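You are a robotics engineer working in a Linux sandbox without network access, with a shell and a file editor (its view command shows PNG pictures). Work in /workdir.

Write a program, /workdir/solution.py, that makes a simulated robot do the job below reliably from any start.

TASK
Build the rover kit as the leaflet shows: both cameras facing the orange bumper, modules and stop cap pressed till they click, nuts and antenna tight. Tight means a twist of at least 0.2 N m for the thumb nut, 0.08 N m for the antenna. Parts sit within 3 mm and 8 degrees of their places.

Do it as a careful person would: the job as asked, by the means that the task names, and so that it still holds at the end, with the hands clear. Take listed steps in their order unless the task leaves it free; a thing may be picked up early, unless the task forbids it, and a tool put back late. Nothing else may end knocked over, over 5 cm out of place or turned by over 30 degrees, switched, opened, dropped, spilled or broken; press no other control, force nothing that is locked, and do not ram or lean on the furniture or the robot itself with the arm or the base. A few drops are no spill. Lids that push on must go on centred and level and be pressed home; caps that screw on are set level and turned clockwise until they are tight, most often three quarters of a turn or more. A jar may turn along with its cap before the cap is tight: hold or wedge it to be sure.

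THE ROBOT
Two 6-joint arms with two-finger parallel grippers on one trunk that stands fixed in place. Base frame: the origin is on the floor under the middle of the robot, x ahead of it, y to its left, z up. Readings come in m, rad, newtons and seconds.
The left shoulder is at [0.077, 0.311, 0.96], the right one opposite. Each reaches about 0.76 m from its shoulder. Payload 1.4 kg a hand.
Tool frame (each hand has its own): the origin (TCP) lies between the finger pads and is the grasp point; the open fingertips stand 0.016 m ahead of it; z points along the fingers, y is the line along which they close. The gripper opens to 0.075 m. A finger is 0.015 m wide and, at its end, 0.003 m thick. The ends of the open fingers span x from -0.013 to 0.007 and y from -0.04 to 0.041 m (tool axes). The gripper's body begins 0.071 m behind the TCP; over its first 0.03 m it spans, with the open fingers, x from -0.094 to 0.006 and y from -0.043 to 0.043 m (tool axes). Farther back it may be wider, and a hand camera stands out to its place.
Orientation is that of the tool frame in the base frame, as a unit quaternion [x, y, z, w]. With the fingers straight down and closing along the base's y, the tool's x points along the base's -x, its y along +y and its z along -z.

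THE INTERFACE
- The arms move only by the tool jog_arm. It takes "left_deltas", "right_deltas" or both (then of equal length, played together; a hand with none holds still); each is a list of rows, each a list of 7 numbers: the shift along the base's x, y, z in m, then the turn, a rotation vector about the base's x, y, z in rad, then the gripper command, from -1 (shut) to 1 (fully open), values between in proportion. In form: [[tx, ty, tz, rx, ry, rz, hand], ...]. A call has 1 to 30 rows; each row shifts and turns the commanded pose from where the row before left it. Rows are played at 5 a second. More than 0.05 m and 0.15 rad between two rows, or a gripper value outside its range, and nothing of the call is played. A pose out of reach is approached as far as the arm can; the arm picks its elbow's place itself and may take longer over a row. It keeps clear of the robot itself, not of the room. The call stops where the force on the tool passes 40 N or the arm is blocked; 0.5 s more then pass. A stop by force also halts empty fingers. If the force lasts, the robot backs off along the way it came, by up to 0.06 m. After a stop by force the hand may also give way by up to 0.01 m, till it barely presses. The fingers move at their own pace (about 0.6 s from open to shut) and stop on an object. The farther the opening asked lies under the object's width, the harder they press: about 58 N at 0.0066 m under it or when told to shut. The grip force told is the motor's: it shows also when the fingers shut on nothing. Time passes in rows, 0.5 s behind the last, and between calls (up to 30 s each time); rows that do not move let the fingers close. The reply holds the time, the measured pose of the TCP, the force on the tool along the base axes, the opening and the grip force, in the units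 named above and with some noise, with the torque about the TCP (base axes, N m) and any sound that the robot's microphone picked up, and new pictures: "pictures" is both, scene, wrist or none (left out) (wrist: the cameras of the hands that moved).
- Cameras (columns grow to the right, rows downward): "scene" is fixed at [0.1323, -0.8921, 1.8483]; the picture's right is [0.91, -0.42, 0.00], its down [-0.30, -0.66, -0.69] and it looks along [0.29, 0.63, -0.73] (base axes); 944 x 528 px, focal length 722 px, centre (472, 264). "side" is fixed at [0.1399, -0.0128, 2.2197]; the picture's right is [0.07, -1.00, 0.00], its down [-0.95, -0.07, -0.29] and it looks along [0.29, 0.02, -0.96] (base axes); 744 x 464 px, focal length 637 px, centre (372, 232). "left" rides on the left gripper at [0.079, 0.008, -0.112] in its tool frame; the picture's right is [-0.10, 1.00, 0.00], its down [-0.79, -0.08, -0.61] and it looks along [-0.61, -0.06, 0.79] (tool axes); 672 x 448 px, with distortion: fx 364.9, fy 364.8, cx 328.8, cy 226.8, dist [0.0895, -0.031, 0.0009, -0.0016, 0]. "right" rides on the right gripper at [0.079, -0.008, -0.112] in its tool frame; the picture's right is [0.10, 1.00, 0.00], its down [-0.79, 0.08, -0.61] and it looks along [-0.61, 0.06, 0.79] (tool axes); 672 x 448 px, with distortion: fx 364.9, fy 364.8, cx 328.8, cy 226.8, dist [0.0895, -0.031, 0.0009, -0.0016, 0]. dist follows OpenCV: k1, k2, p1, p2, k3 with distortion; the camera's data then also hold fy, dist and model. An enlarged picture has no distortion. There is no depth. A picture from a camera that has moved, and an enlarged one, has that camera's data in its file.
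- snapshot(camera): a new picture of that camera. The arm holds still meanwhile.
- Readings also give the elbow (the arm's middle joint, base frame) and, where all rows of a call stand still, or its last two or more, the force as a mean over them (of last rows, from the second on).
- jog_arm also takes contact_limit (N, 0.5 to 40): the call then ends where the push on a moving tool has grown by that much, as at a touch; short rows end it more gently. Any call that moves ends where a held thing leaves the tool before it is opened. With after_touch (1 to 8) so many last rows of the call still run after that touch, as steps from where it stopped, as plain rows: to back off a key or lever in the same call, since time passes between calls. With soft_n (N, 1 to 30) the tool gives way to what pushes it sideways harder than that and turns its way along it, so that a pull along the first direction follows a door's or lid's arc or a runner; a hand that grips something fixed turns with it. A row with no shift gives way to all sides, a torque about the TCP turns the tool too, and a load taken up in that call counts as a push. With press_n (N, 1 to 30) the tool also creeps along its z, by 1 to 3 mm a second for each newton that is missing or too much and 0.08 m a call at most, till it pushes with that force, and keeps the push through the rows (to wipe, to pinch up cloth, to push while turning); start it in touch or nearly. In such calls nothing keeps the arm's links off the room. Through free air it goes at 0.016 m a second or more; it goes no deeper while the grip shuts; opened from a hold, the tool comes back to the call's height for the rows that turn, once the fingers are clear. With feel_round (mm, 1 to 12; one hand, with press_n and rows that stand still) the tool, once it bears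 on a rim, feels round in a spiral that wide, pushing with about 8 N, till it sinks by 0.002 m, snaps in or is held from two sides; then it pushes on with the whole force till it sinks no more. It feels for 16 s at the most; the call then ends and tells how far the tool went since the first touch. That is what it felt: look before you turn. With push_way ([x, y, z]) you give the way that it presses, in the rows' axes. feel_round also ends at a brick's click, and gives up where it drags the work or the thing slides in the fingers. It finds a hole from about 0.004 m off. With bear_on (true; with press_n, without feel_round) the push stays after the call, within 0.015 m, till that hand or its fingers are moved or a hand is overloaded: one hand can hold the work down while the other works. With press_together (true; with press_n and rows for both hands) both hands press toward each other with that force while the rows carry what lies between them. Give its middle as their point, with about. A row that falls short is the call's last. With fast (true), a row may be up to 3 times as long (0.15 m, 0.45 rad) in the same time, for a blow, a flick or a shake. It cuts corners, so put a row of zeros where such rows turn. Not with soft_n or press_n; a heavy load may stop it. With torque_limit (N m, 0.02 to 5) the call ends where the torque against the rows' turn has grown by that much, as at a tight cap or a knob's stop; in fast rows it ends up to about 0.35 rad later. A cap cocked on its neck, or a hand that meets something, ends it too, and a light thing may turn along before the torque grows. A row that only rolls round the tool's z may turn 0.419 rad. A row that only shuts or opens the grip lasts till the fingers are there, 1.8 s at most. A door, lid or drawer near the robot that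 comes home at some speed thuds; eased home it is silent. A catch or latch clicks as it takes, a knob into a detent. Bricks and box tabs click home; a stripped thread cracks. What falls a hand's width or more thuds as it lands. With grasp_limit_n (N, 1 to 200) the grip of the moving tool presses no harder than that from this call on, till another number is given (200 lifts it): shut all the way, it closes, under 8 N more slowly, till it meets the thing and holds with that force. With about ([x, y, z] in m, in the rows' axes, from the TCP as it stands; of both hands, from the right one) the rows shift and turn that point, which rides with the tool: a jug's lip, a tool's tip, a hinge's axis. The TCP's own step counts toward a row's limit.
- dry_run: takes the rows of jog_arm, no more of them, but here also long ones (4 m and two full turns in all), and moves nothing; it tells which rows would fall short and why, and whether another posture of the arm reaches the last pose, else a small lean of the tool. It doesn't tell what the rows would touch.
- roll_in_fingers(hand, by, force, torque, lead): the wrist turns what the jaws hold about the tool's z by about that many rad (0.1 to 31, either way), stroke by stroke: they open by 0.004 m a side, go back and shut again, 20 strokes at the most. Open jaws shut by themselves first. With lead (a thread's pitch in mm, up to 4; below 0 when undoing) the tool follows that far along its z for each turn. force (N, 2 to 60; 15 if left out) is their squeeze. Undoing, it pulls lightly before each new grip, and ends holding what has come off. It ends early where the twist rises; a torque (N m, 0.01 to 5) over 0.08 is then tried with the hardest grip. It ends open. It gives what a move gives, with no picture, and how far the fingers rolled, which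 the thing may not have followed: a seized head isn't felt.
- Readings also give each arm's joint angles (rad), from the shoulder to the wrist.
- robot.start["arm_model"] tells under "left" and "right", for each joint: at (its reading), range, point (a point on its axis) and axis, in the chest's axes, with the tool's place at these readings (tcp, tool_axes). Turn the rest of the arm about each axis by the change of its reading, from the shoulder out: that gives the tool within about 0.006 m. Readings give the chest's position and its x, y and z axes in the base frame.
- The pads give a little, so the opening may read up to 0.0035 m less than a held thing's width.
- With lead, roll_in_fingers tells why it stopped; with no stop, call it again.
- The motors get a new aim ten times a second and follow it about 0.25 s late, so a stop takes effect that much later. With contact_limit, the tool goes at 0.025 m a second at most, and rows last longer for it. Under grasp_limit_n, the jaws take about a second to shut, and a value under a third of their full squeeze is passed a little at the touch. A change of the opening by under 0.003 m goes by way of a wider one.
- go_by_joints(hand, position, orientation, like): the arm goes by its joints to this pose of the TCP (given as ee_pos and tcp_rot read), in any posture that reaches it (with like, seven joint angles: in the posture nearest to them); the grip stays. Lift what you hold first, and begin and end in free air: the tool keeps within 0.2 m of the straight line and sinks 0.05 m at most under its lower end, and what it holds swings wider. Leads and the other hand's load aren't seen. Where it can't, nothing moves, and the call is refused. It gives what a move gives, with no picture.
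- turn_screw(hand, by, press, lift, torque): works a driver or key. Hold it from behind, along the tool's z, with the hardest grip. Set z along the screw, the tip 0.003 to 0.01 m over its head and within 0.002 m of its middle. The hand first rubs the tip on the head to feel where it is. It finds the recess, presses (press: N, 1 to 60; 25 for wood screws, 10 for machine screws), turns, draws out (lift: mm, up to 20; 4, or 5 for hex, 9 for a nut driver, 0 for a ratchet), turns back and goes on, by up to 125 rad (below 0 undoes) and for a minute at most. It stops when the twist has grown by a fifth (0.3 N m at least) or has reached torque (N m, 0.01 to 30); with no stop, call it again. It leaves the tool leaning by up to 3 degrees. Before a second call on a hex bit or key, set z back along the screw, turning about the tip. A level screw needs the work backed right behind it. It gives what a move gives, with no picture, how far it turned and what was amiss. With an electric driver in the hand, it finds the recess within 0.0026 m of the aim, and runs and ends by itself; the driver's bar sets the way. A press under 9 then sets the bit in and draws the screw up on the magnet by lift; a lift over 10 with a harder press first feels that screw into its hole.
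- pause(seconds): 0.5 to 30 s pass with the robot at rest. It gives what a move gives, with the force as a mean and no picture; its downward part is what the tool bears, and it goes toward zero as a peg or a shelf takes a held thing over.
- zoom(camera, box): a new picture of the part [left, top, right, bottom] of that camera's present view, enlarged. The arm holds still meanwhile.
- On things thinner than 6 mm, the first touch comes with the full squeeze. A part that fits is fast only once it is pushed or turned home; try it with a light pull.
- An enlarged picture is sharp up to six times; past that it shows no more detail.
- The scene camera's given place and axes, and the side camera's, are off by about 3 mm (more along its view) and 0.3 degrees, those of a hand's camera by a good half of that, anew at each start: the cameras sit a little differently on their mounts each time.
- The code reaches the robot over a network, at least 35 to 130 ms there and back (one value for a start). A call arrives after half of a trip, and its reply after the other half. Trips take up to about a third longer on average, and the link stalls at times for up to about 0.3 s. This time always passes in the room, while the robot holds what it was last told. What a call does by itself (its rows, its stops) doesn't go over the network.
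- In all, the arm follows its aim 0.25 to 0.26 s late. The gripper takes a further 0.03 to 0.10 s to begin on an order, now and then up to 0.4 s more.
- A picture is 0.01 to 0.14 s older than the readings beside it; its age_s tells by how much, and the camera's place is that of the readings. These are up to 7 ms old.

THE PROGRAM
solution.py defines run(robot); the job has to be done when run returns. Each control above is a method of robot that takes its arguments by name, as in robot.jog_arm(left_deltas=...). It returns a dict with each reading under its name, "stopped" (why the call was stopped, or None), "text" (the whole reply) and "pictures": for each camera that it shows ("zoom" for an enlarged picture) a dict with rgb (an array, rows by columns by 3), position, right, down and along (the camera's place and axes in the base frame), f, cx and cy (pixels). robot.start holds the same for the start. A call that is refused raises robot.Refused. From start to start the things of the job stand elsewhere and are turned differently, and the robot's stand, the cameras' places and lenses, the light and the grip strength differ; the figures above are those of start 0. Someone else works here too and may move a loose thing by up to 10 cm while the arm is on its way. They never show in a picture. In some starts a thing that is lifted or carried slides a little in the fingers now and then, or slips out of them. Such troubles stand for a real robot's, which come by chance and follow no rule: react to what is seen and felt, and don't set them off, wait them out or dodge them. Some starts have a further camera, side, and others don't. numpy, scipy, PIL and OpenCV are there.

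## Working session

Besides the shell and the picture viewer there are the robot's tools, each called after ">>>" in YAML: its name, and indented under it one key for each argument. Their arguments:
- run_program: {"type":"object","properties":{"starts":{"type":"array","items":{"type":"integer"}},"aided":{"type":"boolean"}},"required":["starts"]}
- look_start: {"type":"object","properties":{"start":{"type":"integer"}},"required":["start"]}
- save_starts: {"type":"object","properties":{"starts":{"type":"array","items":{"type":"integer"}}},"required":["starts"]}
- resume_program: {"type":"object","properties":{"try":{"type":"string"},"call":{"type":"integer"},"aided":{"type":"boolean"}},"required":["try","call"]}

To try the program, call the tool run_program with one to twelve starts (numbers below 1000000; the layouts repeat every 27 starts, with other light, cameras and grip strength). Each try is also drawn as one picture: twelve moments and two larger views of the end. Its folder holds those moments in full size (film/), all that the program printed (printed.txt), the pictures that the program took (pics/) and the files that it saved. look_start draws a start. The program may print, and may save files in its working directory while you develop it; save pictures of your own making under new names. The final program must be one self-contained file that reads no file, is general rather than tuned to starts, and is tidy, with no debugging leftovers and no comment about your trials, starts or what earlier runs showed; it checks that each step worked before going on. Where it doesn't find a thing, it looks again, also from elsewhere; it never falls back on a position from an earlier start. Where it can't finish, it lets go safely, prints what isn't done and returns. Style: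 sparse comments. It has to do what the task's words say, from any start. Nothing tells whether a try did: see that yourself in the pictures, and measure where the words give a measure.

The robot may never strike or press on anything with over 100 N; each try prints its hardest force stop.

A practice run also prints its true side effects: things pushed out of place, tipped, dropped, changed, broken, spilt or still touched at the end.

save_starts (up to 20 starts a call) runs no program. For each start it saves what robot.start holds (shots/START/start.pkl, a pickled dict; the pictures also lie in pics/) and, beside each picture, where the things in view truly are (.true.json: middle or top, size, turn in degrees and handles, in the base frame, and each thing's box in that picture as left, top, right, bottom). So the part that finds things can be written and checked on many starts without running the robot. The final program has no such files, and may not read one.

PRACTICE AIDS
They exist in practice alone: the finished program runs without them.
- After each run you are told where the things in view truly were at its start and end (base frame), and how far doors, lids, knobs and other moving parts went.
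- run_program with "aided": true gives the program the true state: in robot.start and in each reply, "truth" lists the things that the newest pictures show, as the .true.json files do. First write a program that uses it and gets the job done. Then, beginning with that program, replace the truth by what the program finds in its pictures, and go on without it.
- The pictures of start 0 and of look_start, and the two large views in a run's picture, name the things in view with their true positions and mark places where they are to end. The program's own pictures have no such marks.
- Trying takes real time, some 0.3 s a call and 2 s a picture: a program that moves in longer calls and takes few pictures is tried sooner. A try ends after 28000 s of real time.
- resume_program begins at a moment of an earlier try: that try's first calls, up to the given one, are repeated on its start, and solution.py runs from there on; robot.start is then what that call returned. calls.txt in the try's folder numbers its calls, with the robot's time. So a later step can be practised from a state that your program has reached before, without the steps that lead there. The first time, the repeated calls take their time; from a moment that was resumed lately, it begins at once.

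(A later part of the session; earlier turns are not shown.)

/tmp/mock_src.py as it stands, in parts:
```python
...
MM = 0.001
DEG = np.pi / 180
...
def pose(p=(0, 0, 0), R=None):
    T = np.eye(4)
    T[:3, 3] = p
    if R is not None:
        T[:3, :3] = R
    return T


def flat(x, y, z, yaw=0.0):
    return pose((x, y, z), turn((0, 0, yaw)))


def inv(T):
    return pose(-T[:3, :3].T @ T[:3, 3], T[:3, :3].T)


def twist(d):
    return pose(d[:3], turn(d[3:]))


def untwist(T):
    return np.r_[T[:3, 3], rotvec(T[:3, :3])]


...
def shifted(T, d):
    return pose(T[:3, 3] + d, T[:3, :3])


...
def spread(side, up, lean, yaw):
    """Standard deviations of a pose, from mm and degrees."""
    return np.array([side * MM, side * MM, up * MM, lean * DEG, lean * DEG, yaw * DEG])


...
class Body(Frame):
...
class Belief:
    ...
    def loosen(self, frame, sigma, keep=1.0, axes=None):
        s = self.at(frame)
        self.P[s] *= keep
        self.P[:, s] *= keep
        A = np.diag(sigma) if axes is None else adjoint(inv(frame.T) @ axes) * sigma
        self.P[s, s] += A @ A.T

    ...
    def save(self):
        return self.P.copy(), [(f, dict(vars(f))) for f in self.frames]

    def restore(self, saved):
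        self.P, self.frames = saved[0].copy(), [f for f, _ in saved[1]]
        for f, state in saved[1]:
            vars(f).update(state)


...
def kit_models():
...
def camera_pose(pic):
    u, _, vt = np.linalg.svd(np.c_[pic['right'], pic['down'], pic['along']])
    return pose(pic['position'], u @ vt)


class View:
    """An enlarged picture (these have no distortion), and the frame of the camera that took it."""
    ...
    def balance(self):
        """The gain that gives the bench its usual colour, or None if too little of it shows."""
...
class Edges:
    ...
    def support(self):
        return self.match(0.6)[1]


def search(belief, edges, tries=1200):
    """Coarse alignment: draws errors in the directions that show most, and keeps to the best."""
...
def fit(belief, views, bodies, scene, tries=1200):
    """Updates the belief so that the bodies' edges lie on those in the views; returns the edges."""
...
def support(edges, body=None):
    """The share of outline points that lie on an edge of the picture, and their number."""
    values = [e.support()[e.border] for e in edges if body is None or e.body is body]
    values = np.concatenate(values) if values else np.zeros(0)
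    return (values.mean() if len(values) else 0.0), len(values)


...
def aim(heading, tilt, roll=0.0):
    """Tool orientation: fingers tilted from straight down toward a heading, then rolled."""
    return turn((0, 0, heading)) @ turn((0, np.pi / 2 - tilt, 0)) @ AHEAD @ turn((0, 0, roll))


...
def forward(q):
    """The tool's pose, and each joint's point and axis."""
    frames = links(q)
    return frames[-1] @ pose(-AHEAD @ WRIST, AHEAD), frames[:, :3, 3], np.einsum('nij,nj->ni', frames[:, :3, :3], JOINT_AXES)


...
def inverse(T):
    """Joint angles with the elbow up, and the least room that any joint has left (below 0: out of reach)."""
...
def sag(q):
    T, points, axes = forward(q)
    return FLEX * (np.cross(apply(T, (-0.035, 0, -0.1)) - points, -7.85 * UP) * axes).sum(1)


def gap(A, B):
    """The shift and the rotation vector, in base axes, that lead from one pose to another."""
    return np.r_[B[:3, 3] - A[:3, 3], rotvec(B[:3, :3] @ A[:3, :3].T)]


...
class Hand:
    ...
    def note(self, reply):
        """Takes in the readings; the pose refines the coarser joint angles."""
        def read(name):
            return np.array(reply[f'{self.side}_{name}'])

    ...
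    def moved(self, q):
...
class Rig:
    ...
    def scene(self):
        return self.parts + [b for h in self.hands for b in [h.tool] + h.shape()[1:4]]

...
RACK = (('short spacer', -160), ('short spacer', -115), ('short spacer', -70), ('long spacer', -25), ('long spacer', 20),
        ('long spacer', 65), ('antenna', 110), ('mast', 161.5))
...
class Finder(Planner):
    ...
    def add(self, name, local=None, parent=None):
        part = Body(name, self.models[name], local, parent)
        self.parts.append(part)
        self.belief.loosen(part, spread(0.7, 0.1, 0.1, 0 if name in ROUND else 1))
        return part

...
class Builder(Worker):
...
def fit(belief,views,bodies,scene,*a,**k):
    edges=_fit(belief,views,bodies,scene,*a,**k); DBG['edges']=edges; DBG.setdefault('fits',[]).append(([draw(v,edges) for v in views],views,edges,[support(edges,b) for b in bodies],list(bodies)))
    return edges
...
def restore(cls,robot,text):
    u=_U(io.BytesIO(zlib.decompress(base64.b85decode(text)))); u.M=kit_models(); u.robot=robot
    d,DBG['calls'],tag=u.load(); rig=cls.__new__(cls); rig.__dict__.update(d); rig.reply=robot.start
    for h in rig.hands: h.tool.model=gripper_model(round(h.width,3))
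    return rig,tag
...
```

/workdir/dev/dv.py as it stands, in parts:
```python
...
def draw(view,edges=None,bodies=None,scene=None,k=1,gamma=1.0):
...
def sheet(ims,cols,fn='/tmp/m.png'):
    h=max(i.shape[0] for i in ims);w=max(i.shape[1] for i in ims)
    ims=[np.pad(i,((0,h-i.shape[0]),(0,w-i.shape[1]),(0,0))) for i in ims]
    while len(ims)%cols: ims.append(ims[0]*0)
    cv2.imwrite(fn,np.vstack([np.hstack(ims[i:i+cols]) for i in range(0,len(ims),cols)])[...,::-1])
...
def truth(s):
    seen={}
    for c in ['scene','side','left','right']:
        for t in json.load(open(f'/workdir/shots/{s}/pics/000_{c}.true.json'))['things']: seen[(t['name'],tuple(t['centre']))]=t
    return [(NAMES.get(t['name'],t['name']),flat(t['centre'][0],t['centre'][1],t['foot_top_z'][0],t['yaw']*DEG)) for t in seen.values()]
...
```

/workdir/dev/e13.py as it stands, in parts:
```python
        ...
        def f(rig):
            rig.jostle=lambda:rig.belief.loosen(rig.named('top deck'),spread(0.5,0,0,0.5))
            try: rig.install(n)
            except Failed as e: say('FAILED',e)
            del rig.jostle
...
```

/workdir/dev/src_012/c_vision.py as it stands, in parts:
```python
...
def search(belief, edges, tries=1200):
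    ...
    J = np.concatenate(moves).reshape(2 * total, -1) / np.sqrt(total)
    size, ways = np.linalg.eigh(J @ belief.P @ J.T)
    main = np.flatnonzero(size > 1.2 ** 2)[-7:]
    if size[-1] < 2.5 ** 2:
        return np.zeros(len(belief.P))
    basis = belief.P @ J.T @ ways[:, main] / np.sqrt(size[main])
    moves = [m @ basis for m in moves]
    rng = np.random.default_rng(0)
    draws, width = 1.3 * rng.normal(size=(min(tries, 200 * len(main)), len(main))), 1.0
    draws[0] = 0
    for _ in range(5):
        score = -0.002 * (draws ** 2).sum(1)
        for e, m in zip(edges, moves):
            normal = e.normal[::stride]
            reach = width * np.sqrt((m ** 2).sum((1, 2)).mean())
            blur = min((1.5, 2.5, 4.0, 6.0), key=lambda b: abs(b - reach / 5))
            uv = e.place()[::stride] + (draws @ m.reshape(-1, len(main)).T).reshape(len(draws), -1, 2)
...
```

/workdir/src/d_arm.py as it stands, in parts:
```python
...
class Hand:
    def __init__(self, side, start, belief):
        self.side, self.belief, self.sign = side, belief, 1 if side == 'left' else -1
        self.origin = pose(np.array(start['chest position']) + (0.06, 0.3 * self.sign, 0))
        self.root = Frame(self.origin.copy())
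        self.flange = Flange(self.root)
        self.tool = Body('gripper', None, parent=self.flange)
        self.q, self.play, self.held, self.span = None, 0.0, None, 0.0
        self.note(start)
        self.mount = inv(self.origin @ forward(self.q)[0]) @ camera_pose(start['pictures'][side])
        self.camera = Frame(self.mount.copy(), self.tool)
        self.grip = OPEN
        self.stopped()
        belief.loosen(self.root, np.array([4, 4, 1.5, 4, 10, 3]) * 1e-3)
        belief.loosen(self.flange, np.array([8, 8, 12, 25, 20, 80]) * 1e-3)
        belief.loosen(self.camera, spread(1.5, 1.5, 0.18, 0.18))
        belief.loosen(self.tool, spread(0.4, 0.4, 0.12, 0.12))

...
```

View /tmp/m.png

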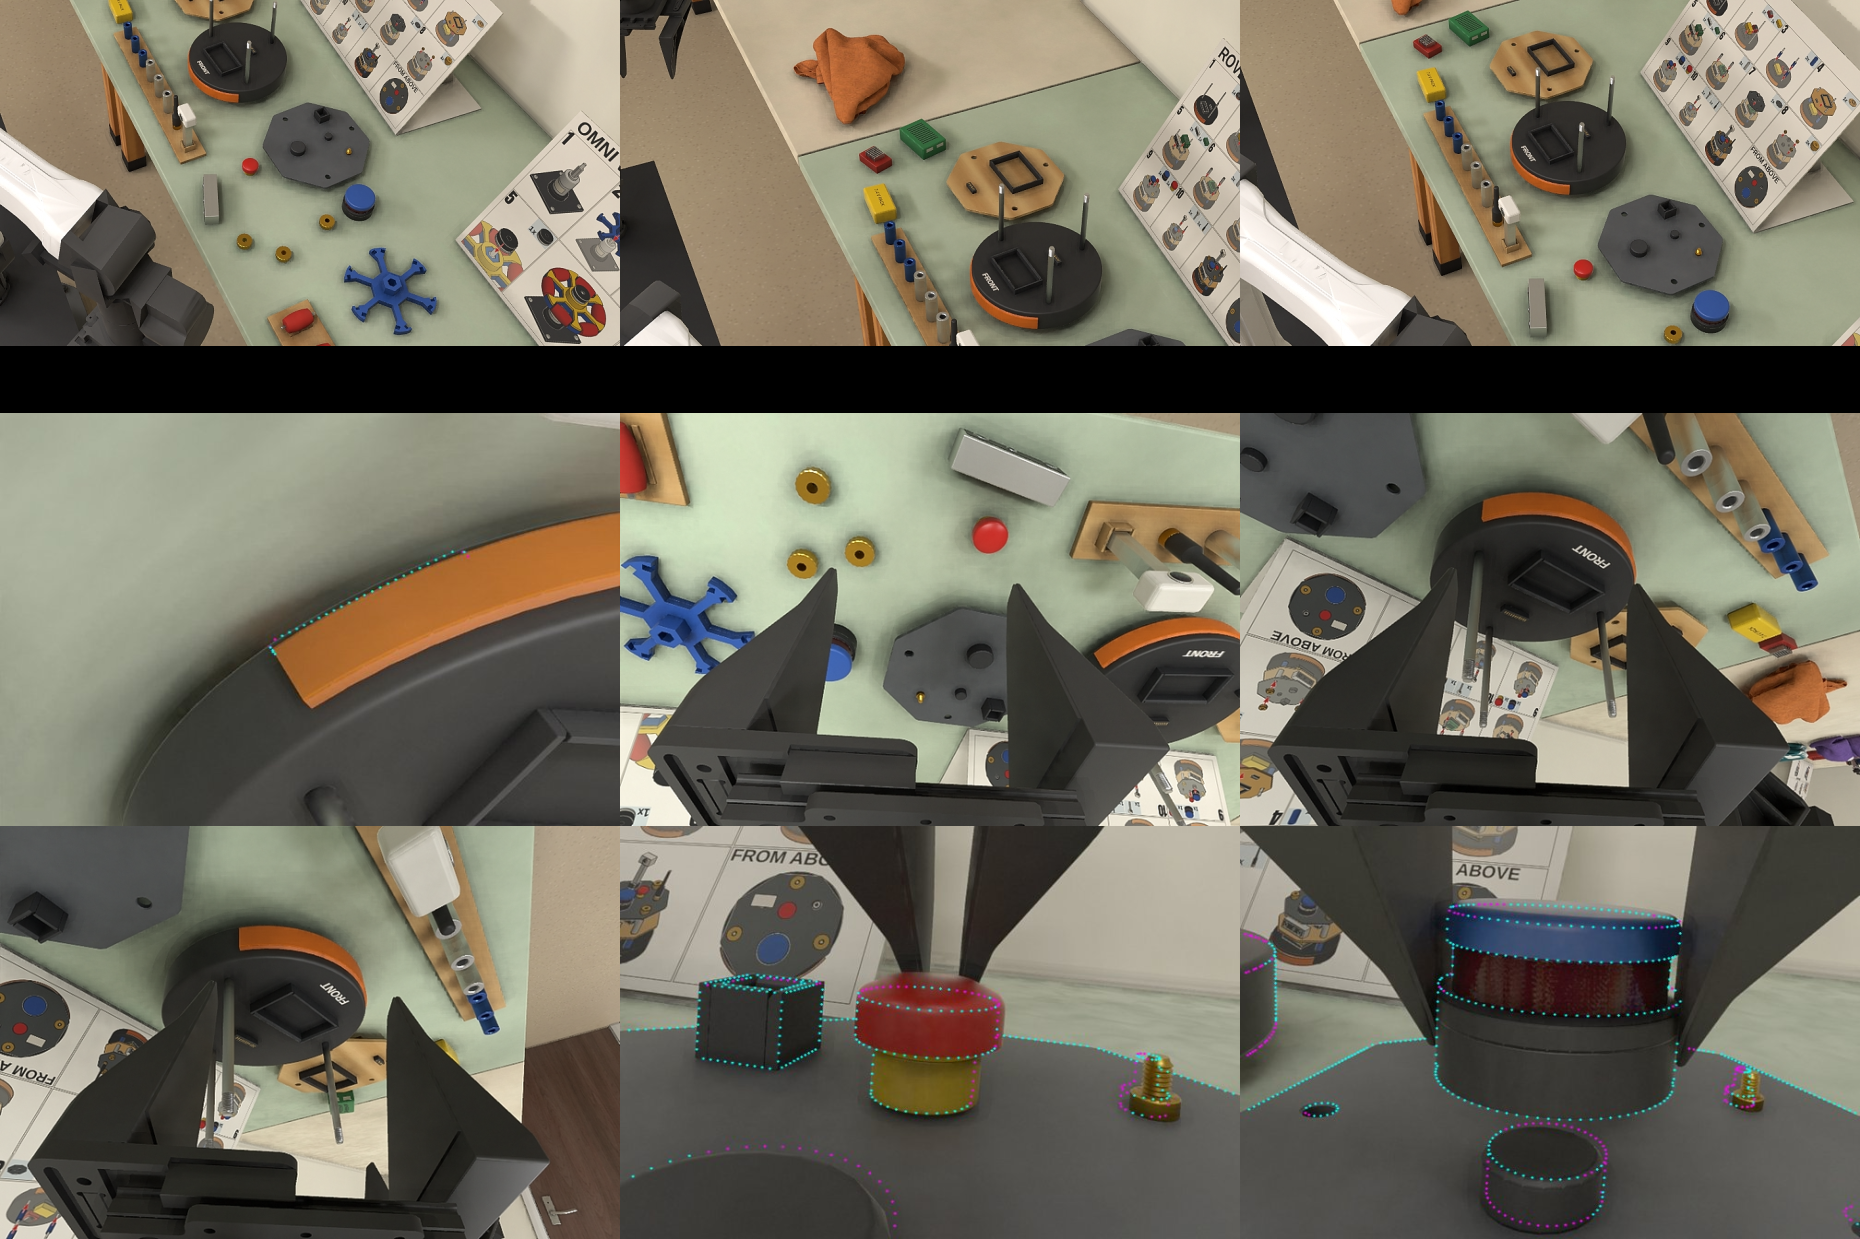

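```bash
cd /workdir; cat > dev/t18.py <<'E'
exec(open('/workdir/dev/dv.py').read())
import re,os
run,s=sys.argv[1],int(sys.argv[2]); side=sys.argv[3]
D=f'/workdir/runs/{run}_start{s}/'
def load(fn):
    p=json.load(open(D+'pics/'+fn+'.json')); p['rgb']=cv2.imread(D+'pics/'+fn+'.png')[...,::-1].copy(); return p
class R: start=pickle.load(open(f'/workdir/shots/{s}/start.pkl','rb'))
rig=Builder(R()); rig.models=kit_models()
for l in open(D+'printed.txt'):
    m=re.search(r'confirm (.*) scene True at (\S+) (\S+) (\S+) yaw (\S+)',l)
    if m:
        p=rig.add(m[1],flat(*[float(m[i])/1000 for i in (2,3,4)],float(m[5])*DEG)); rig.belief.loosen(p,spread(2,0,0,0.5))
        for small,x in RACK if m[1]=='rack' else []: rig.add(small,flat(x*MM,0,8*MM),p)
h=getattr(rig,side); ims=[]; st=rig.belief.save()
for fn in sys.argv[4:]:
    p=load(fn); print(p.keys()) if not ims else 0
    for k,k2 in (('f','focal'),): pass
    h.moved(inverse(inv(h.origin)@camera_pose(p)@inv(h.mount))[0]); st=rig.belief.save()
    g=View(p,h.camera).balance(); v=View(p,h.camera,g)
    t=time.time(); e=fit(rig.belief,[v],rig.parts,rig.scene()); print(fn,g,support(e),h.flange.offsets/DEG,time.time()-t); ims.append(draw(v,e)); rig.belief.restore(st)
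sheet(ims,2)
E
python3 dev/t18.py 018 5 right 032_zoom 034_zoom 037_zoom 039_zoom; cat runs/018_start5/pics/034_zoom.json | head -c 600; sed -n 25,36p runs/018_start5/calls.txt
```

```text
dict_keys(['position', 'right', 'down', 'along', 'f', 'cx', 'cy', 'age_s', 'rgb'])
032_zoom [0.9535 0.9851 0.9286] (np.float64(0.1999453376662704), 974) [-0.1365  0.0999 -0.0842 -1.6466  0.2544  3.1684] 3.249728202819824
034_zoom [0.8147 0.8474 0.8033] (np.float64(0.5636541731639871), 945) [-0.2842  0.5331 -0.0745  6.0387  0.7359 -0.8106] 7.662472248077393
037_zoom [0.916  0.9598 0.9053] (np.float64(0.3057504227695111), 1144) [-0.6793  0.166   0.8216  4.6042 -1.1288 -1.493 ] 3.507904052734375
039_zoom [0.8638 0.9063 0.8501] (np.float64(0.34705911084421376), 1120) [-0.3581  0.5998  1.0984  5.0054 -1.2676  0.0043] 4.146399259567261
{"position": [0.3661, -0.2861, 1.0202], "right": [-0.1292, 0.9915, -0.0158], "down": [0.6531, 0.0971, 0.751], "along": [0.7462, 0.0866, -0.66], "f": 375.0, "cx": 329.6, "cy": 226.9, "age_s": 0.023}25 22.1 s jog_arm
26 22.2 s zoom
27 26.9 s jog_arm
28 27.0 s zoom
29 31.5 s jog_arm
30 31.5 s zoom
31 36.2 s jog_arm
32 36.2 s zoom
33 40.2 s jog_arm
34 40.3 s zoom
```

```bash
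cd /workdir; pkill -f mockall; pkill -f dev/mock.py; pkill xargs; python3 - <<'E'
s=open('src/d_arm.py').read()
s=s.replace("np.array([8, 8, 12, 25, 20, 80]) * 1e-3","np.array([8, 8, 12, 55, 45, 70]) * 1e-3")
open('src/d_arm.py','w').write(s)
s=open('src/c_vision.py').read()
s=s.replace("size=(min(tries, 200 * len(main)), len(main))","size=(tries * len(main) // 6, len(main))")
open('src/c_vision.py','w').write(s)
E
export OMP_NUM_THREADS=1; python3 dev/t18.py 018 5 right 032_zoom 034_zoom 037_zoom 039_zoom; python3 dev/t18.py 018 5 left 027_zoom 029_zoom; python3 dev/mont.py /tmp/m2.png 2 700 runs/018_start8/v0058.jpg runs/018_start0/v0067.jpg runs/018_start0/v0060.jpg runs/018_start8/v0083.jpg
```

```text
dict_keys(['position', 'right', 'down', 'along', 'f', 'cx', 'cy', 'age_s', 'rgb'])
032_zoom [0.9535 0.9851 0.9286] (np.float64(0.20848459608891015), 980) [-0.1087  0.2034  0.1986 -0.9512  0.4878  0.6387] 0.8922967910766602
034_zoom [0.8147 0.8474 0.8033] (np.float64(0.5688042953495434), 955) [-0.1613  0.4294 -0.5412  6.6022  0.3187 -0.7708] 0.8318629264831543
037_zoom [0.916  0.9598 0.9053] (np.float64(0.33615001257062604), 1131) [-0.7202  0.1705  0.1865  5.9733 -0.9057 -1.984 ] 0.8092212677001953
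039_zoom [0.8638 0.9063 0.8501] (np.float64(0.37658374015295926), 1127) [ 0.0204  0.3712  0.5425  5.8579 -2.7864 -1.5188] 1.014451026916504
dict_keys(['position', 'right', 'down', 'along', 'f', 'cx', 'cy', 'age_s', 'rgb'])
027_zoom None (0.0, 0) [nan nan nan nan nan nan] 0.8565168380737305
029_zoom [0.9062 0.9424 0.8918] (np.float64(0.7580624453924294), 987) [-0.2998  0.0047 -0.4561  1.6962  0.4525  2.3199] 0.9399189949035645
```

View /tmp/m2.png

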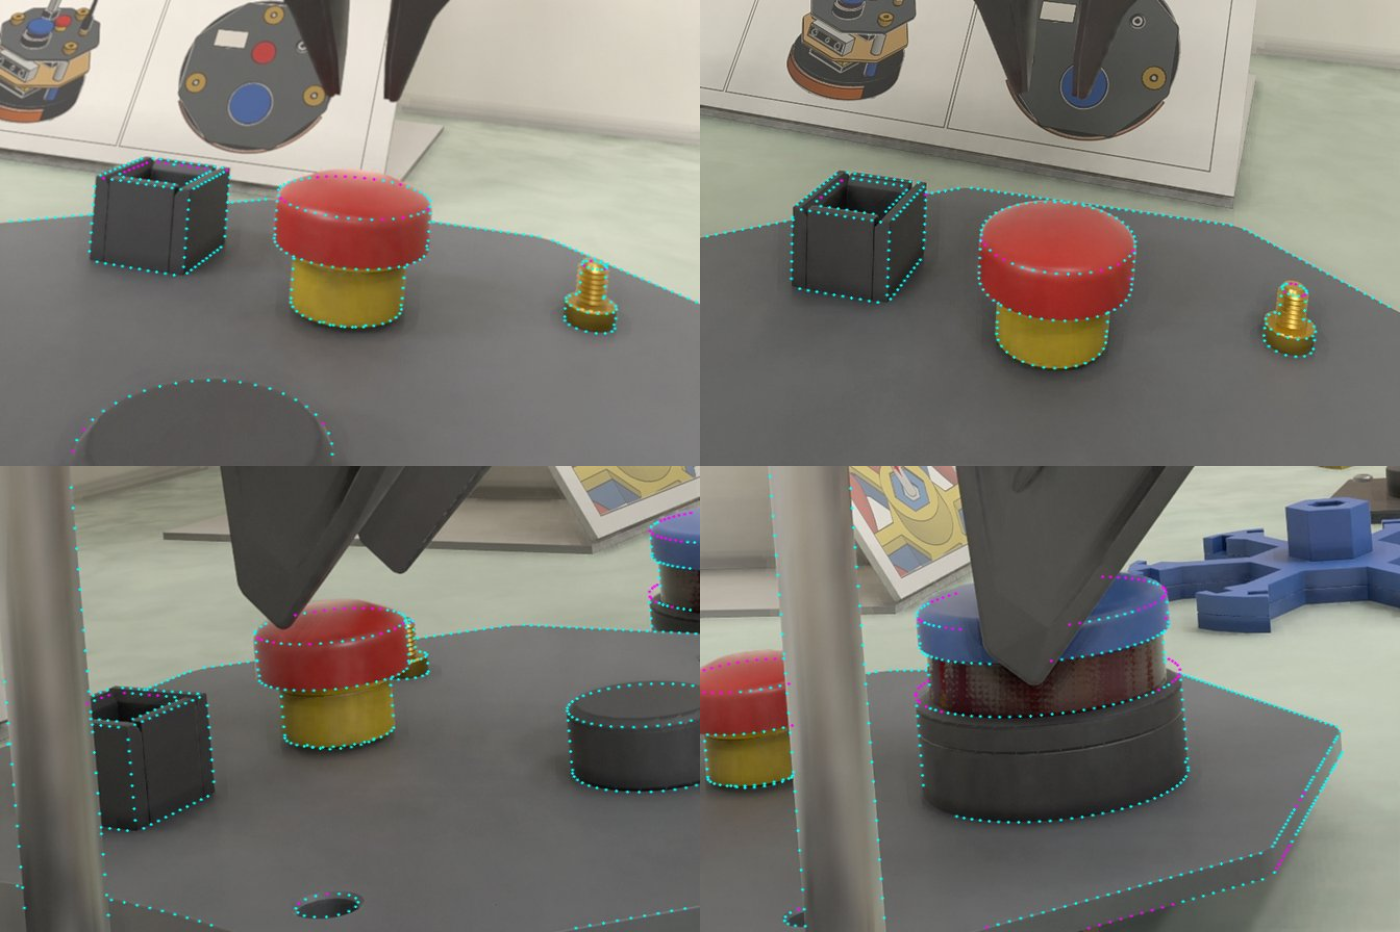

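```bash
cd /workdir; export OMP_NUM_THREADS=1; python3 dev/t18.py 018 5 right 034_zoom 037_zoom 039_zoom
```

```text
dict_keys(['position', 'right', 'down', 'along', 'f', 'cx', 'cy', 'age_s', 'rgb'])
034_zoom [0.8147 0.8474 0.8033] (np.float64(0.5684325368648547), 955) [-0.1672  0.4288 -0.536   6.5757  0.3393 -0.7766] 1.1138865947723389
037_zoom [0.916  0.9598 0.9053] (np.float64(0.3379344316370994), 1133) [-0.7193  0.1587  0.1557  6.1102 -0.9159 -1.9609] 1.260453462600708
039_zoom [0.8638 0.9063 0.8501] (np.float64(0.3756209652231885), 1126) [ 0.0182  0.3731  0.5448  5.848  -2.7743 -1.5248] 1.2335841655731201
```

View /tmp/m.png

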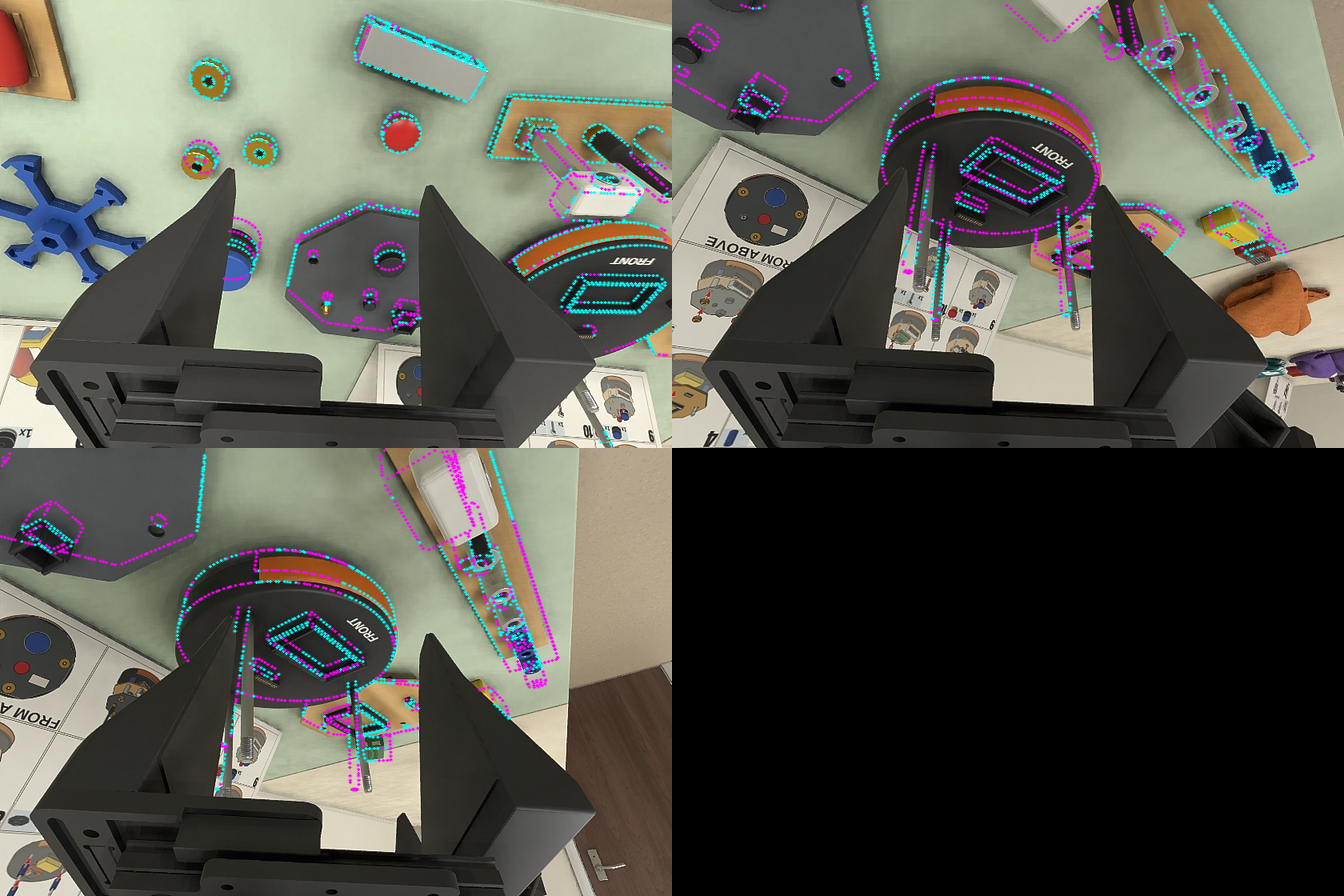

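```bash
cd /workdir; sed -e '/^h=getattr/,$d' dev/t18.py > dev/t19.py; cat >> dev/t19.py <<'E'
h=getattr(rig,side); ims=[]
for fn in sys.argv[4:]:
    p=load(fn); q=inverse(inv(h.origin)@camera_pose(p)@inv(h.mount))[0]; h.moved(q); st=rig.belief.save()
    g=View(p,h.camera).balance(); v=View(p,h.camera,g); C0=h.camera.T; T0=h.T; best=0,
    for k in range(4):
        rig.belief.loosen(h.tool,spread(10,10,3,3) if k==0 else spread(6,6,1.5,1.5))
        e=fit(rig.belief,[v],rig.parts,rig.scene(),4000)
        if support(e)[0]>best[0]: best=support(e)[0],h.camera.T,draw(v,e)
    Tt=best[1]@inv(h.mount); print(fn,'%.2f'%best[0],'q',q/DEG,'\n  cam err',untwist(inv(C0)@best[1])*np.r_[[1000]*3,[1/DEG]*3],'\n  tool err (base)',gap(T0,Tt)*np.r_[[1000]*3,[1/DEG]*3],'\n  as joints',(inverse(inv(h.origin)@Tt)[0]-q-sag(q))/DEG); ims.append(best[2]); rig.belief.restore(st)
sheet(ims,2)
E
export OMP_NUM_THREADS=1; python3 dev/t19.py 018 5 right 034_zoom 037_zoom 039_zoom; python3 dev/t19.py 018 5 left 029_zoom 032_zoom; python3 - <<'E'
import pickle,numpy as np
for s in (0,5):
    st=pickle.load(open(f'/workdir/shots/{s}/start.pkl','rb'))
    print(st['right_joint angles'],st['right_ee_pos'],st['chest position'],{k:v for k,v in st['pictures']['right'].items() if k!='rgb'})
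E
```

```text
034_zoom 0.75 q [  3.5043  29.9235 -11.8634  60.8578  -0.1594   1.5299] 
  cam err [-15.3822  20.0326   6.0477   9.6469   2.7841   1.0367] 
  tool err (base) [ 1.5209 -8.3931 -4.0524  1.331   9.9281  1.2443] 
  as joints [ -1.6304  11.332  -16.5685  15.1367   2.0993  -2.7875]
037_zoom 0.69 q [ 26.2283  40.9726 -27.5676  45.5695   6.4038 -11.082 ] 
  cam err [-31.974   -4.5573  -5.372    9.2393   3.9705   2.8649] 
  tool err (base) [  3.2459 -28.4691 -20.2751  -3.49     9.6175   2.159 ] 
  as joints [ -3.6867  11.5445 -18.3801  17.7251   3.1352  -4.8813]
039_zoom 0.75 q [ 20.1916  47.5758 -37.9947  54.4954  16.7632 -29.9036] 
  cam err [-20.785  -14.1148 -11.1141   7.4006   4.9698   6.2314] 
  tool err (base) [ -5.3166 -25.0428 -23.3313  -2.4715  10.4094   1.9581] 
  as joints [ -2.7729  15.8204 -26.2088  22.418    2.5831  -4.4326]
029_zoom 0.77 q [ -3.7088  29.3771 -10.4378  59.7948   0.1859  -1.5314] 
  cam err [ 0.6565  7.8013 -0.4112  1.4001 -1.4004  2.3222] 
  tool err (base) [ 2.022  -2.7365  3.6526  0.9982  1.3206 -2.564 ] 
  as joints [-0.6874  1.8712 -3.6944  3.1946  0.5752  1.8896]
032_zoom 0.72 q [-10.2947  52.8772 -49.1993  65.1054 -25.2676  46.9033] 
  cam err [10.223   2.6976  4.2608  1.0968 -2.0197  1.4488] 
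  tool err (base) [ 6.6282 -1.2298 -1.1843  1.3552 -0.1399 -2.3506] 
  as joints [ -0.1849   5.9422 -11.3126   6.585    0.5673   2.6339]
[-0.586, 0.08, 0.0, 1.74, 1.323, 1.58, -0.585] [0.2595, -0.4632, 0.9805] [-0.0, -0.0, 0.9599] {'position': array([ 0.1804, -0.4697,  1.093 ]), 'right': array([-0.0961,  0.9953, -0.0054]), 'down': array([0.7911, 0.0797, 0.6065]), 'along': array([ 0.6041,  0.054 , -0.7951]), 'f': 364.9, 'cx': 328.8, 'cy': 226.8, 'fy': 364.8, 'dist': array([ 0.0895, -0.031 ,  0.0009, -0.0016,  0.    ]), 'model': 'radial', 'age_s': 0.034}
[0.492, 0.176, 0.0, 1.621, 1.325, 1.564, 0.504] [0.3004, -0.146, 0.9826] [-0.0001, -0.0001, 0.96] {'position': array([ 0.2191, -0.1546,  1.0933]), 'right': array([-0.0846,  0.9963,  0.0144]), 'down': array([0.7801, 0.0573, 0.623 ]), 'along': array([ 0.6199,  0.064 , -0.782 ]), 'f': 364.9, 'cx': 328.8, 'cy': 226.8, 'fy': 364.8, 'dist': array([ 0.0895, -0.031 ,  0.0009, -0.0016,  0.    ]), 'model': 'radial', 'age_s': 0.018}
```

```bash
cd /workdir; cat > dev/t20.py <<'E'
exec(open('/workdir/dev/dv.py').read())
import re,os
run,s=sys.argv[1],int(sys.argv[2]); side=sys.argv[3]
D=f'/workdir/runs/{run}_start{s}/'
def load(fn):
    p=json.load(open(D+'pics/'+fn+'.json')); p['rgb']=cv2.imread(D+'pics/'+fn+'.png')[...,::-1].copy(); return p
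class R: start=pickle.load(open(f'/workdir/shots/{s}/start.pkl','rb'))
rig=Builder(R()); rig.models=kit_models()
for n,T in truth(s):
    rig.parts.append(Body(n,rig.models[n],T))
    if n in('base','top deck','plywood deck','stereo camera','mast'): rig.belief.loosen(rig.parts[-1],spread(0.3,0,0,0.3))
h=getattr(rig,side); ims=[]; data=[]
for fn in sys.argv[4:]:
    p=load(fn); q=inverse(inv(h.origin)@camera_pose(p)@inv(h.mount))[0]; h.moved(q); st=rig.belief.save()
    g=View(p,h.camera).balance(); v=View(p,h.camera,g); C0=h.camera.T; T0=h.T; best=0,
    h.tool.local=twist(np.array([0,0,0,0,0.12*(side=='right'),0]))
    for k in range(5):
        rig.belief.loosen(h.tool,spread(10,10,3,3) if k==0 else spread(5,5,1.5,1.5))
        e=fit(rig.belief,[v],rig.parts,rig.scene(),3000)
        if support(e)[0]>best[0]: best=support(e)[0],h.camera.T,draw(v,e)
    Tt=best[1]@inv(h.mount); print(fn,'%.2f'%best[0],'q',q/DEG,'\n  tool err (base)',gap(T0,Tt)*np.r_[[1000]*3,[1/DEG]*3],'\n  tool err (tool)',untwist(inv(T0)@Tt)*np.r_[[1000]*3,[1/DEG]*3]); ims.append(best[2]); rig.belief.restore(st); data.append((q,Tt))
sheet(ims,2)
from scipy.optimize import least_squares
def res(x): return np.concatenate([gap(h.origin@forward(q+sag(q)+x)[0],T)*np.r_[[1000]*3,[3/DEG]*3] for q,T in data])
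r=least_squares(res,np.zeros(6)); print(r.x/DEG); print(r.fun.reshape(-1,6))
E
export OMP_NUM_THREADS=1; python3 dev/t20.py 018 5 right 034_zoom 037_zoom 039_zoom
```

```text
034_zoom 0.76 q [  3.5043  29.9235 -11.8634  60.8578  -0.1594   1.5299] 
  tool err (base) [-3.2255 -4.9709 -4.2007  1.2713  9.7946  1.4048] 
  tool err (tool) [ 4.1298 -4.8594  3.4771 -1.8583  9.7448 -1.053 ]
037_zoom 0.75 q [ 26.2283  40.9726 -27.5676  45.5695   6.4038 -11.082 ] 
  tool err (base) [ -0.1853 -22.6286 -21.0986  -3.4689   9.5048   2.3469] 
  tool err (tool) [ 23.2364 -17.4174  10.6743  -4.028    9.5675  -0.3483]
039_zoom 0.78 q [ 20.1916  47.5758 -37.9947  54.4954  16.7632 -29.9036] 
  tool err (base) [ -8.5742 -19.3621 -23.7515  -2.4189  10.536    2.1887] 
  tool err (tool) [29.8291 -4.6189 10.0713 -7.2202  8.1489  1.7642]
[ -2.1883  10.5633 -15.749   15.6814   2.5742  -3.5329]
[[ 0.2694  6.6915 -2.7019 -1.4825 -2.1501 -0.0872]
 [ 2.6332 -5.6957  2.6196  0.1103  0.2575  0.3975]
 [-0.1412  0.5552  0.1129 -1.495   3.7449  1.3916]]
```

View /tmp/m.png

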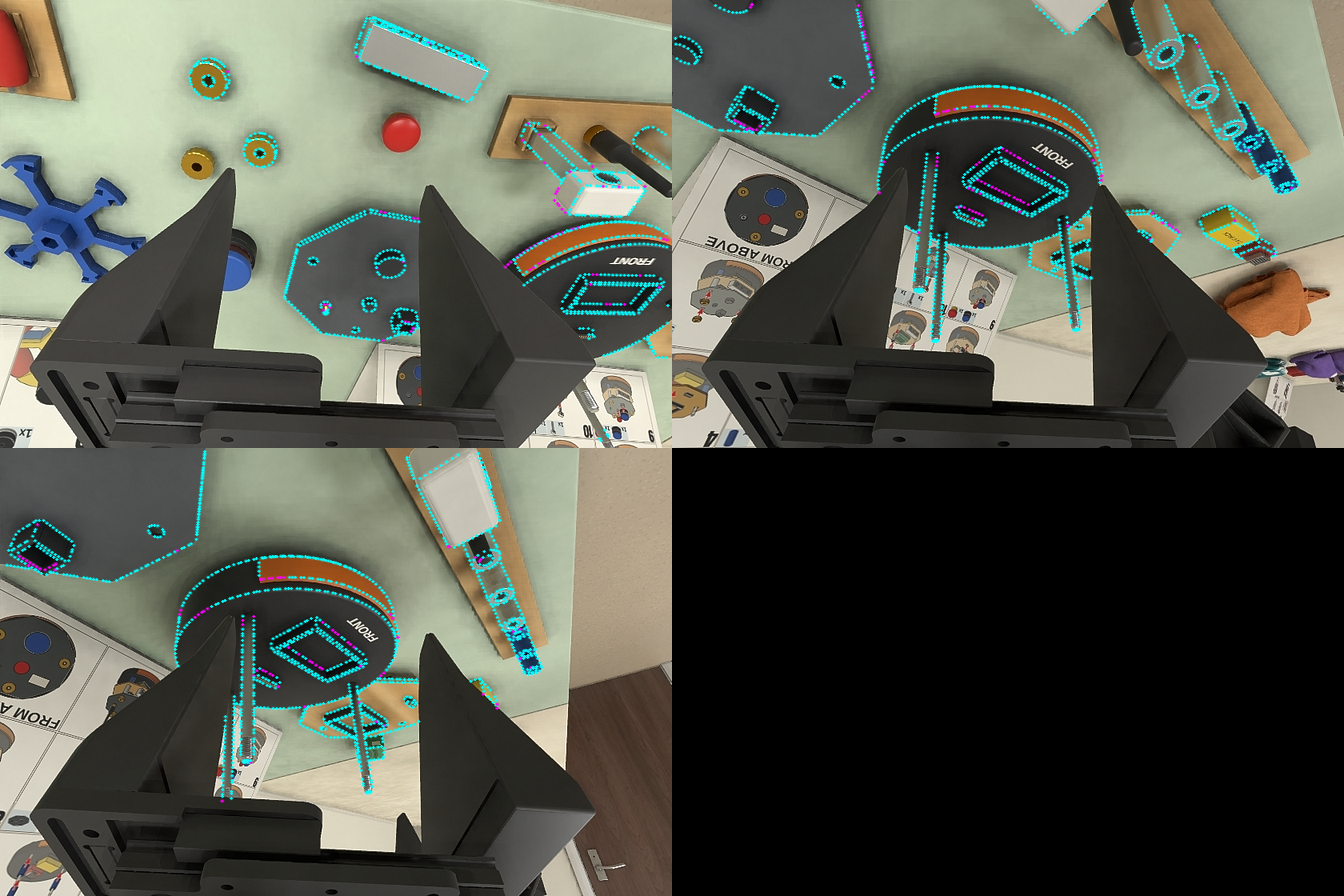

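```bash
cd /workdir; cat >> dev/t20.py <<'E'
def res(x): return np.r_[np.concatenate([gap(shifted(h.origin,x[6:])@forward(q+sag(q)+x[:6])[0],T)*np.r_[[1000]*3,[3/DEG]*3] for q,T in data]),x[:6]/DEG/np.array([1,1,1,10,10,10])]
r=least_squares(res,np.zeros(9)); print(r.x[:6]/DEG,r.x[6:]*1000); print(r.fun[:-6].reshape(-1,6))
h.note(R.start); print('at start',gap(h.origin@forward(h.q)[0],shifted(h.origin,r.x[6:])@forward(h.q+sag(h.q)+r.x[:6])[0])*np.r_[[1000]*3,[1/DEG]*3])
E
export OMP_NUM_THREADS=1; python3 dev/t20.py 018 5 right 034_zoom 037_zoom 039_zoom | tail -5
cat > dev/t21.py <<'E'
exec(open('/workdir/dev/dv.py').read())
exec(open('/workdir/dev/tail.py').read())
import os
np.set_printoptions(precision=1,suppress=True,linewidth=200)
def loadck(fn,s):
    class R: start=pickle.load(open(f'/workdir/shots/{s}/start.pkl','rb'))
    return restore(Builder,R(),base64.b85encode(open(fn,'rb').read()).decode())[0],R.start
if __name__=='__main__':
  for d in sys.argv[1:]:
    s=int(d.split('start')[1].strip('/')); f=sorted(glob.glob(d+'/ck_*.pkl'))
    if not f: continue
    rig,st=loadck(f[-1],s)
    for h in rig.hands:
        h.note(st); q=h.q; E=gap(h.origin@forward(q)[0],h.root.T@forward(q+sag(q)+h.flange.offsets)[0]); J=gap(forward(q)[0],forward(q+h.flange.offsets)[0])
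        print(d[5:],h.side[0],'off',h.flange.offsets/DEG,'root',gap(h.origin,h.root.T)*np.r_[[1000]*3,[1/DEG]*3],'joints@start',J[:3]*1000,'total',E[:3]*1000)
E
python3 dev/t21.py runs/012_start* runs/017_start* runs/018_start*; grep -n -i -B2 -A12 "def res\|def model" dev/bundle.py | head -60
```

```text
[ 0.4211  0.8845 -1.6835 11.3489  1.9045 -1.0523] [ 37.0357 -11.4206 -12.1521]
[[ 1.1189  2.4209  2.6311  0.5096 -2.4941 -0.4546]
 [ 3.1992 -1.842   1.6122  0.0811 -1.1714  0.169 ]
 [-4.3181 -0.5789 -4.2433 -0.5259  1.3518  0.882 ]]
at start [ -1.4458 -24.6006   1.0161  -3.3612  10.3477   1.3316]
012_start0 l off [ 0.4  0.9 -0.   0.3 -1.8 -1.5] root [ 2.   2.5  0.5  0.3 -1.   0.1] joints@start [ 1.1 -4.5 -4.2] total [ 2.6 -2.1 -0.2]
012_start0 r off [-0.3  0.7 -0.2  1.2  0.7  4.9] root [ 5.3 -3.3  0.5 -0.1 -0.8 -0. ] joints@start [-2.4  6.6 -1.5] total [2.5 3.4 1.4]
012_start3 l off [-0.   1.1 -0.1  0.8 -0.6 -6.7] root [ 3.8  4.1  0.5  0.2 -1.1 -0. ] joints@start [-2.4 -5.7 -4. ] total [ 0.2 -1.9 -0.6]
012_start3 r off [ 0.2  1.2  0.7 -2.4 -1.   3.2] root [-6.6 -0.6  2.5 -0.1 -1.5  0. ] joints@start [  7.8   4.3 -10.2] total [ 0.7  3.7 -2.3]
012_start7 l off [-0.1  0.9 -0.  -0.3  0.   4.5] root [ 1.1 -2.3  1.1  0.1 -0.9 -0. ] joints@start [ 1.6  4.1 -3.9] total [ 2.4  1.5 -0.1]
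012_start7 r off [-0.6  0.3 -0.3  0.5  0.7  5.3] root [ 1.5 -0.4  0.8 -0.  -0.3 -0.1] joints@start [-1.1  4.1  0.1] total [0.  3.5 1.3]
017_start1 l off [ 0.3 -0.  -0.3 -1.5 -1.2 -4.5] root [-10.9   5.   -0.2   0.   -0.3   0. ] joints@start [ 7.7 -1.2 -0.1] total [-3.4  3.8  0.2]
017_start1 r off [-0.1  0.4 -0.3  0.6 -0.4 -1.1] root [-0.6  1.2  0.1 -0.1 -0.1 -0. ] joints@start [-0.3 -2.8 -0.5] total [-0.9 -1.7 -1.4]
017_start10 l off [-0.2  0.1 -0.1 -2.8  2.1 -0.3] root [-11.5   0.5  -0.7   0.2  -0.7  -0. ] joints@start [13.  -1.3 -2.8] total [ 0.8 -1.  -1.8]
017_start10 r off [-0.6  0.1 -0.4  0.   2.2  2.7] root [ 1.  -0.1  0.5 -0.1 -0.3 -0.1] joints@start [-0.   5.8  1.9] total [1.1 5.4 2.5]
017_start12 l off [-0.1  0.1  0.   0.5  1.7 -2.9] root [ 2.2 -2.  -0.1  0.1 -0.4 -0. ] joints@start [ 0.3  2.4 -1.1] total [ 2.2  0.4 -0.7]
017_start12 r off [ 0.1  0.3 -0.4  2.2 -1.2 -1. ] root [ 8.8  2.3  0.5 -0.2 -0.2  0. ] joints@start [-7.9  0.8  2.2] total [0.9 3.4 3.1]
017_start2 l off [ 0.6  0.3 -0.5  1.6 -2.6 -1.5] root [ 7.5  3.4  0.5 -0.1  0.2  0.1] joints@start [-1.4 -8.1  0.9] total [ 6.  -4.4 -0.3]
017_start2 r off [-0.4  0.5  0.1  1.4  0.6  0.1] root [ 9.4  1.2  0.  -0.2 -0.7 -0.1] joints@start [-4.9 -3.4 -1.8] total [ 4.2 -2.4 -0.6]
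018_start0 l off [ 0.4  0.6 -0.   0.3 -1.6 -1.3] root [ 3.4 -1.3 -0.   0.3 -0.6  0.1] joints@start [ 0.5 -3.9 -2.7] total [ 3.4 -5.2 -0.5]
018_start0 r off [-0.1  0.2 -0.4  1.2  0.6  5.3] root [ 6.2 -7.3  1.  -0.3 -0.2 -0. ] joints@start [-1.9  6.8  1.1] total [ 4.1 -0.4  2.9]
018_start2 l off [ 0.6  0.5 -0.3  1.9 -3.  -1.4] root [ 7.   3.5 -0.3  0.2 -0.3  0.1] joints@start [-2.5 -9.5 -0.8] total [ 4. -6.  0.]
018_start2 r off [-0.3  0.4  0.4  1.2  0.5  0.3] root [ 7.2 -0.6  1.2 -0.2 -0.7 -0. ] joints@start [-4.7 -3.  -2.5] total [ 2.1 -3.8  0.4]
018_start8 l off [-0.2  0.1  0.2 -1.5  0.8 -1.8] root [-6.4  1.2  0.1 -0.  -0.5 -0. ] joints@start [ 4.5  2.9 -1.5] total [-2.4  4.  -0.3]
018_start8 r off [ 0.4  0.7  0.1 -0.7 -0.9 -2.4] root [-2.7  3.3  0.5 -0.1 -1.   0.1] joints@start [ 2.4 -4.1 -3. ] total [-0.5 -0.4  0.6]
```

```bash
cd /workdir; cat > dev/t22.py <<'E'
exec(open('/workdir/dev/t21.py').read().split("if __name__")[0])
H=[]
for d in glob.glob('runs/012_start*')+glob.glob('runs/017_start*')+['runs/018_start8']:
    s=int(d.split('start')[1]); rig,st=loadck(sorted(glob.glob(d+'/ck_*.pkl'))[-1],s)
    H+=[(h.sign,h.root.T@inv(h.origin)@h.origin,h.origin,h.flange.offsets) for h in rig.hands]
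o=pose((0.06,-0.3,0.96)); H.append((-1,shifted(o,np.array([37,-11.4,-12.2])*MM),o,np.array([0.42,0.88,-1.68,11.35,1.9,-1.05])*DEG))
out=[]
for head in range(-40,41,10):
  for r in (0.2,0.3,0.4,0.5):
    for z in (-0.15,-0.05,0.05):
      for tilt in (-10,0,10,20,35):
        E=[]
        for sign,root,origin,off in H:
            a=head*DEG*sign; q,m=inverse(pose((r*np.cos(a),r*np.sin(a),z),aim(a,tilt*DEG)))
            E.append(gap(origin@forward(q)[0],root@forward(q+sag(q)+off)[0])[:3]*1000)
        E=np.array(E)
        if m>0: out.append((np.sqrt((E**2).mean()),head,r,z,tilt,np.sqrt((E[:-1]**2).mean(0)),E[-1],q))
for o in sorted(out,key=lambda o:o[0])[:8]: print(*o[:7],np.round(o[7],2).tolist())
R=np.array([gap(o,r) for s,r,o,_ in H[:-1]]); print(R.mean(0)*1000,R.std(0)*1000); O=np.array([h[3] for h in H[:-1]]); print(O.mean(0)*1000,O.std(0)*1000)
E
python3 dev/t22.py
```

```text
1.6359920267174313 0 0.4 -0.15 0 [1.5 1.9 0.9] [-2.9 -4.  -0.9] [0.0, 0.8, -0.18, 0.95, 0.0, -0.0]
1.6662857564745623 0 0.4 -0.05 0 [1.6 1.9 1. ] [-3.4 -4.1 -0.5] [0.0, 0.71, -0.43, 1.29, 0.0, -0.0]
1.7889820236448712 0 0.3 -0.15 0 [1.7 2.2 1.1] [-1.2 -4.8  0.3] [0.0, 0.46, 0.39, 0.71, 0.0, -0.0]
1.7914442461075903 10 0.4 -0.15 0 [1.7 2.4 1. ] [-1.   2.8 -0.9] [-0.17, 0.8, -0.18, 0.95, -0.0, 0.0]
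1.8085746540735517 10 0.4 -0.05 0 [1.8 2.4 1. ] [-1.5  2.8 -0.5] [-0.17, 0.71, -0.43, 1.29, -0.0, 0.0]
1.818569590277906 0 0.3 -0.05 0 [1.7 2.2 1.1] [-1.9 -4.8  1.4] [0.0, 0.31, 0.18, 1.08, 0.0, -0.0]
1.8907159473842523 0 0.3 0.05 0 [1.8 2.2 1.1] [-2.9 -4.8  1.5] [0.0, 0.29, -0.19, 1.48, 0.0, -0.0]
1.8918141156260586 0 0.4 -0.15 -10 [1.7 1.9 1.3] [-0.9 -4.   5.9] [0.0, 0.99, -0.49, 1.24, 0.0, -0.0]
[  0.3   1.    0.5  -0.3 -10.3  -0.1] [6.2 2.3 0.7 2.6 7.6 0.8]
[-0.7  8.3 -1.5 -0.1 -1.1 -3.3] [ 6.   6.7  4.8 24.5 23.7 58.3]
```

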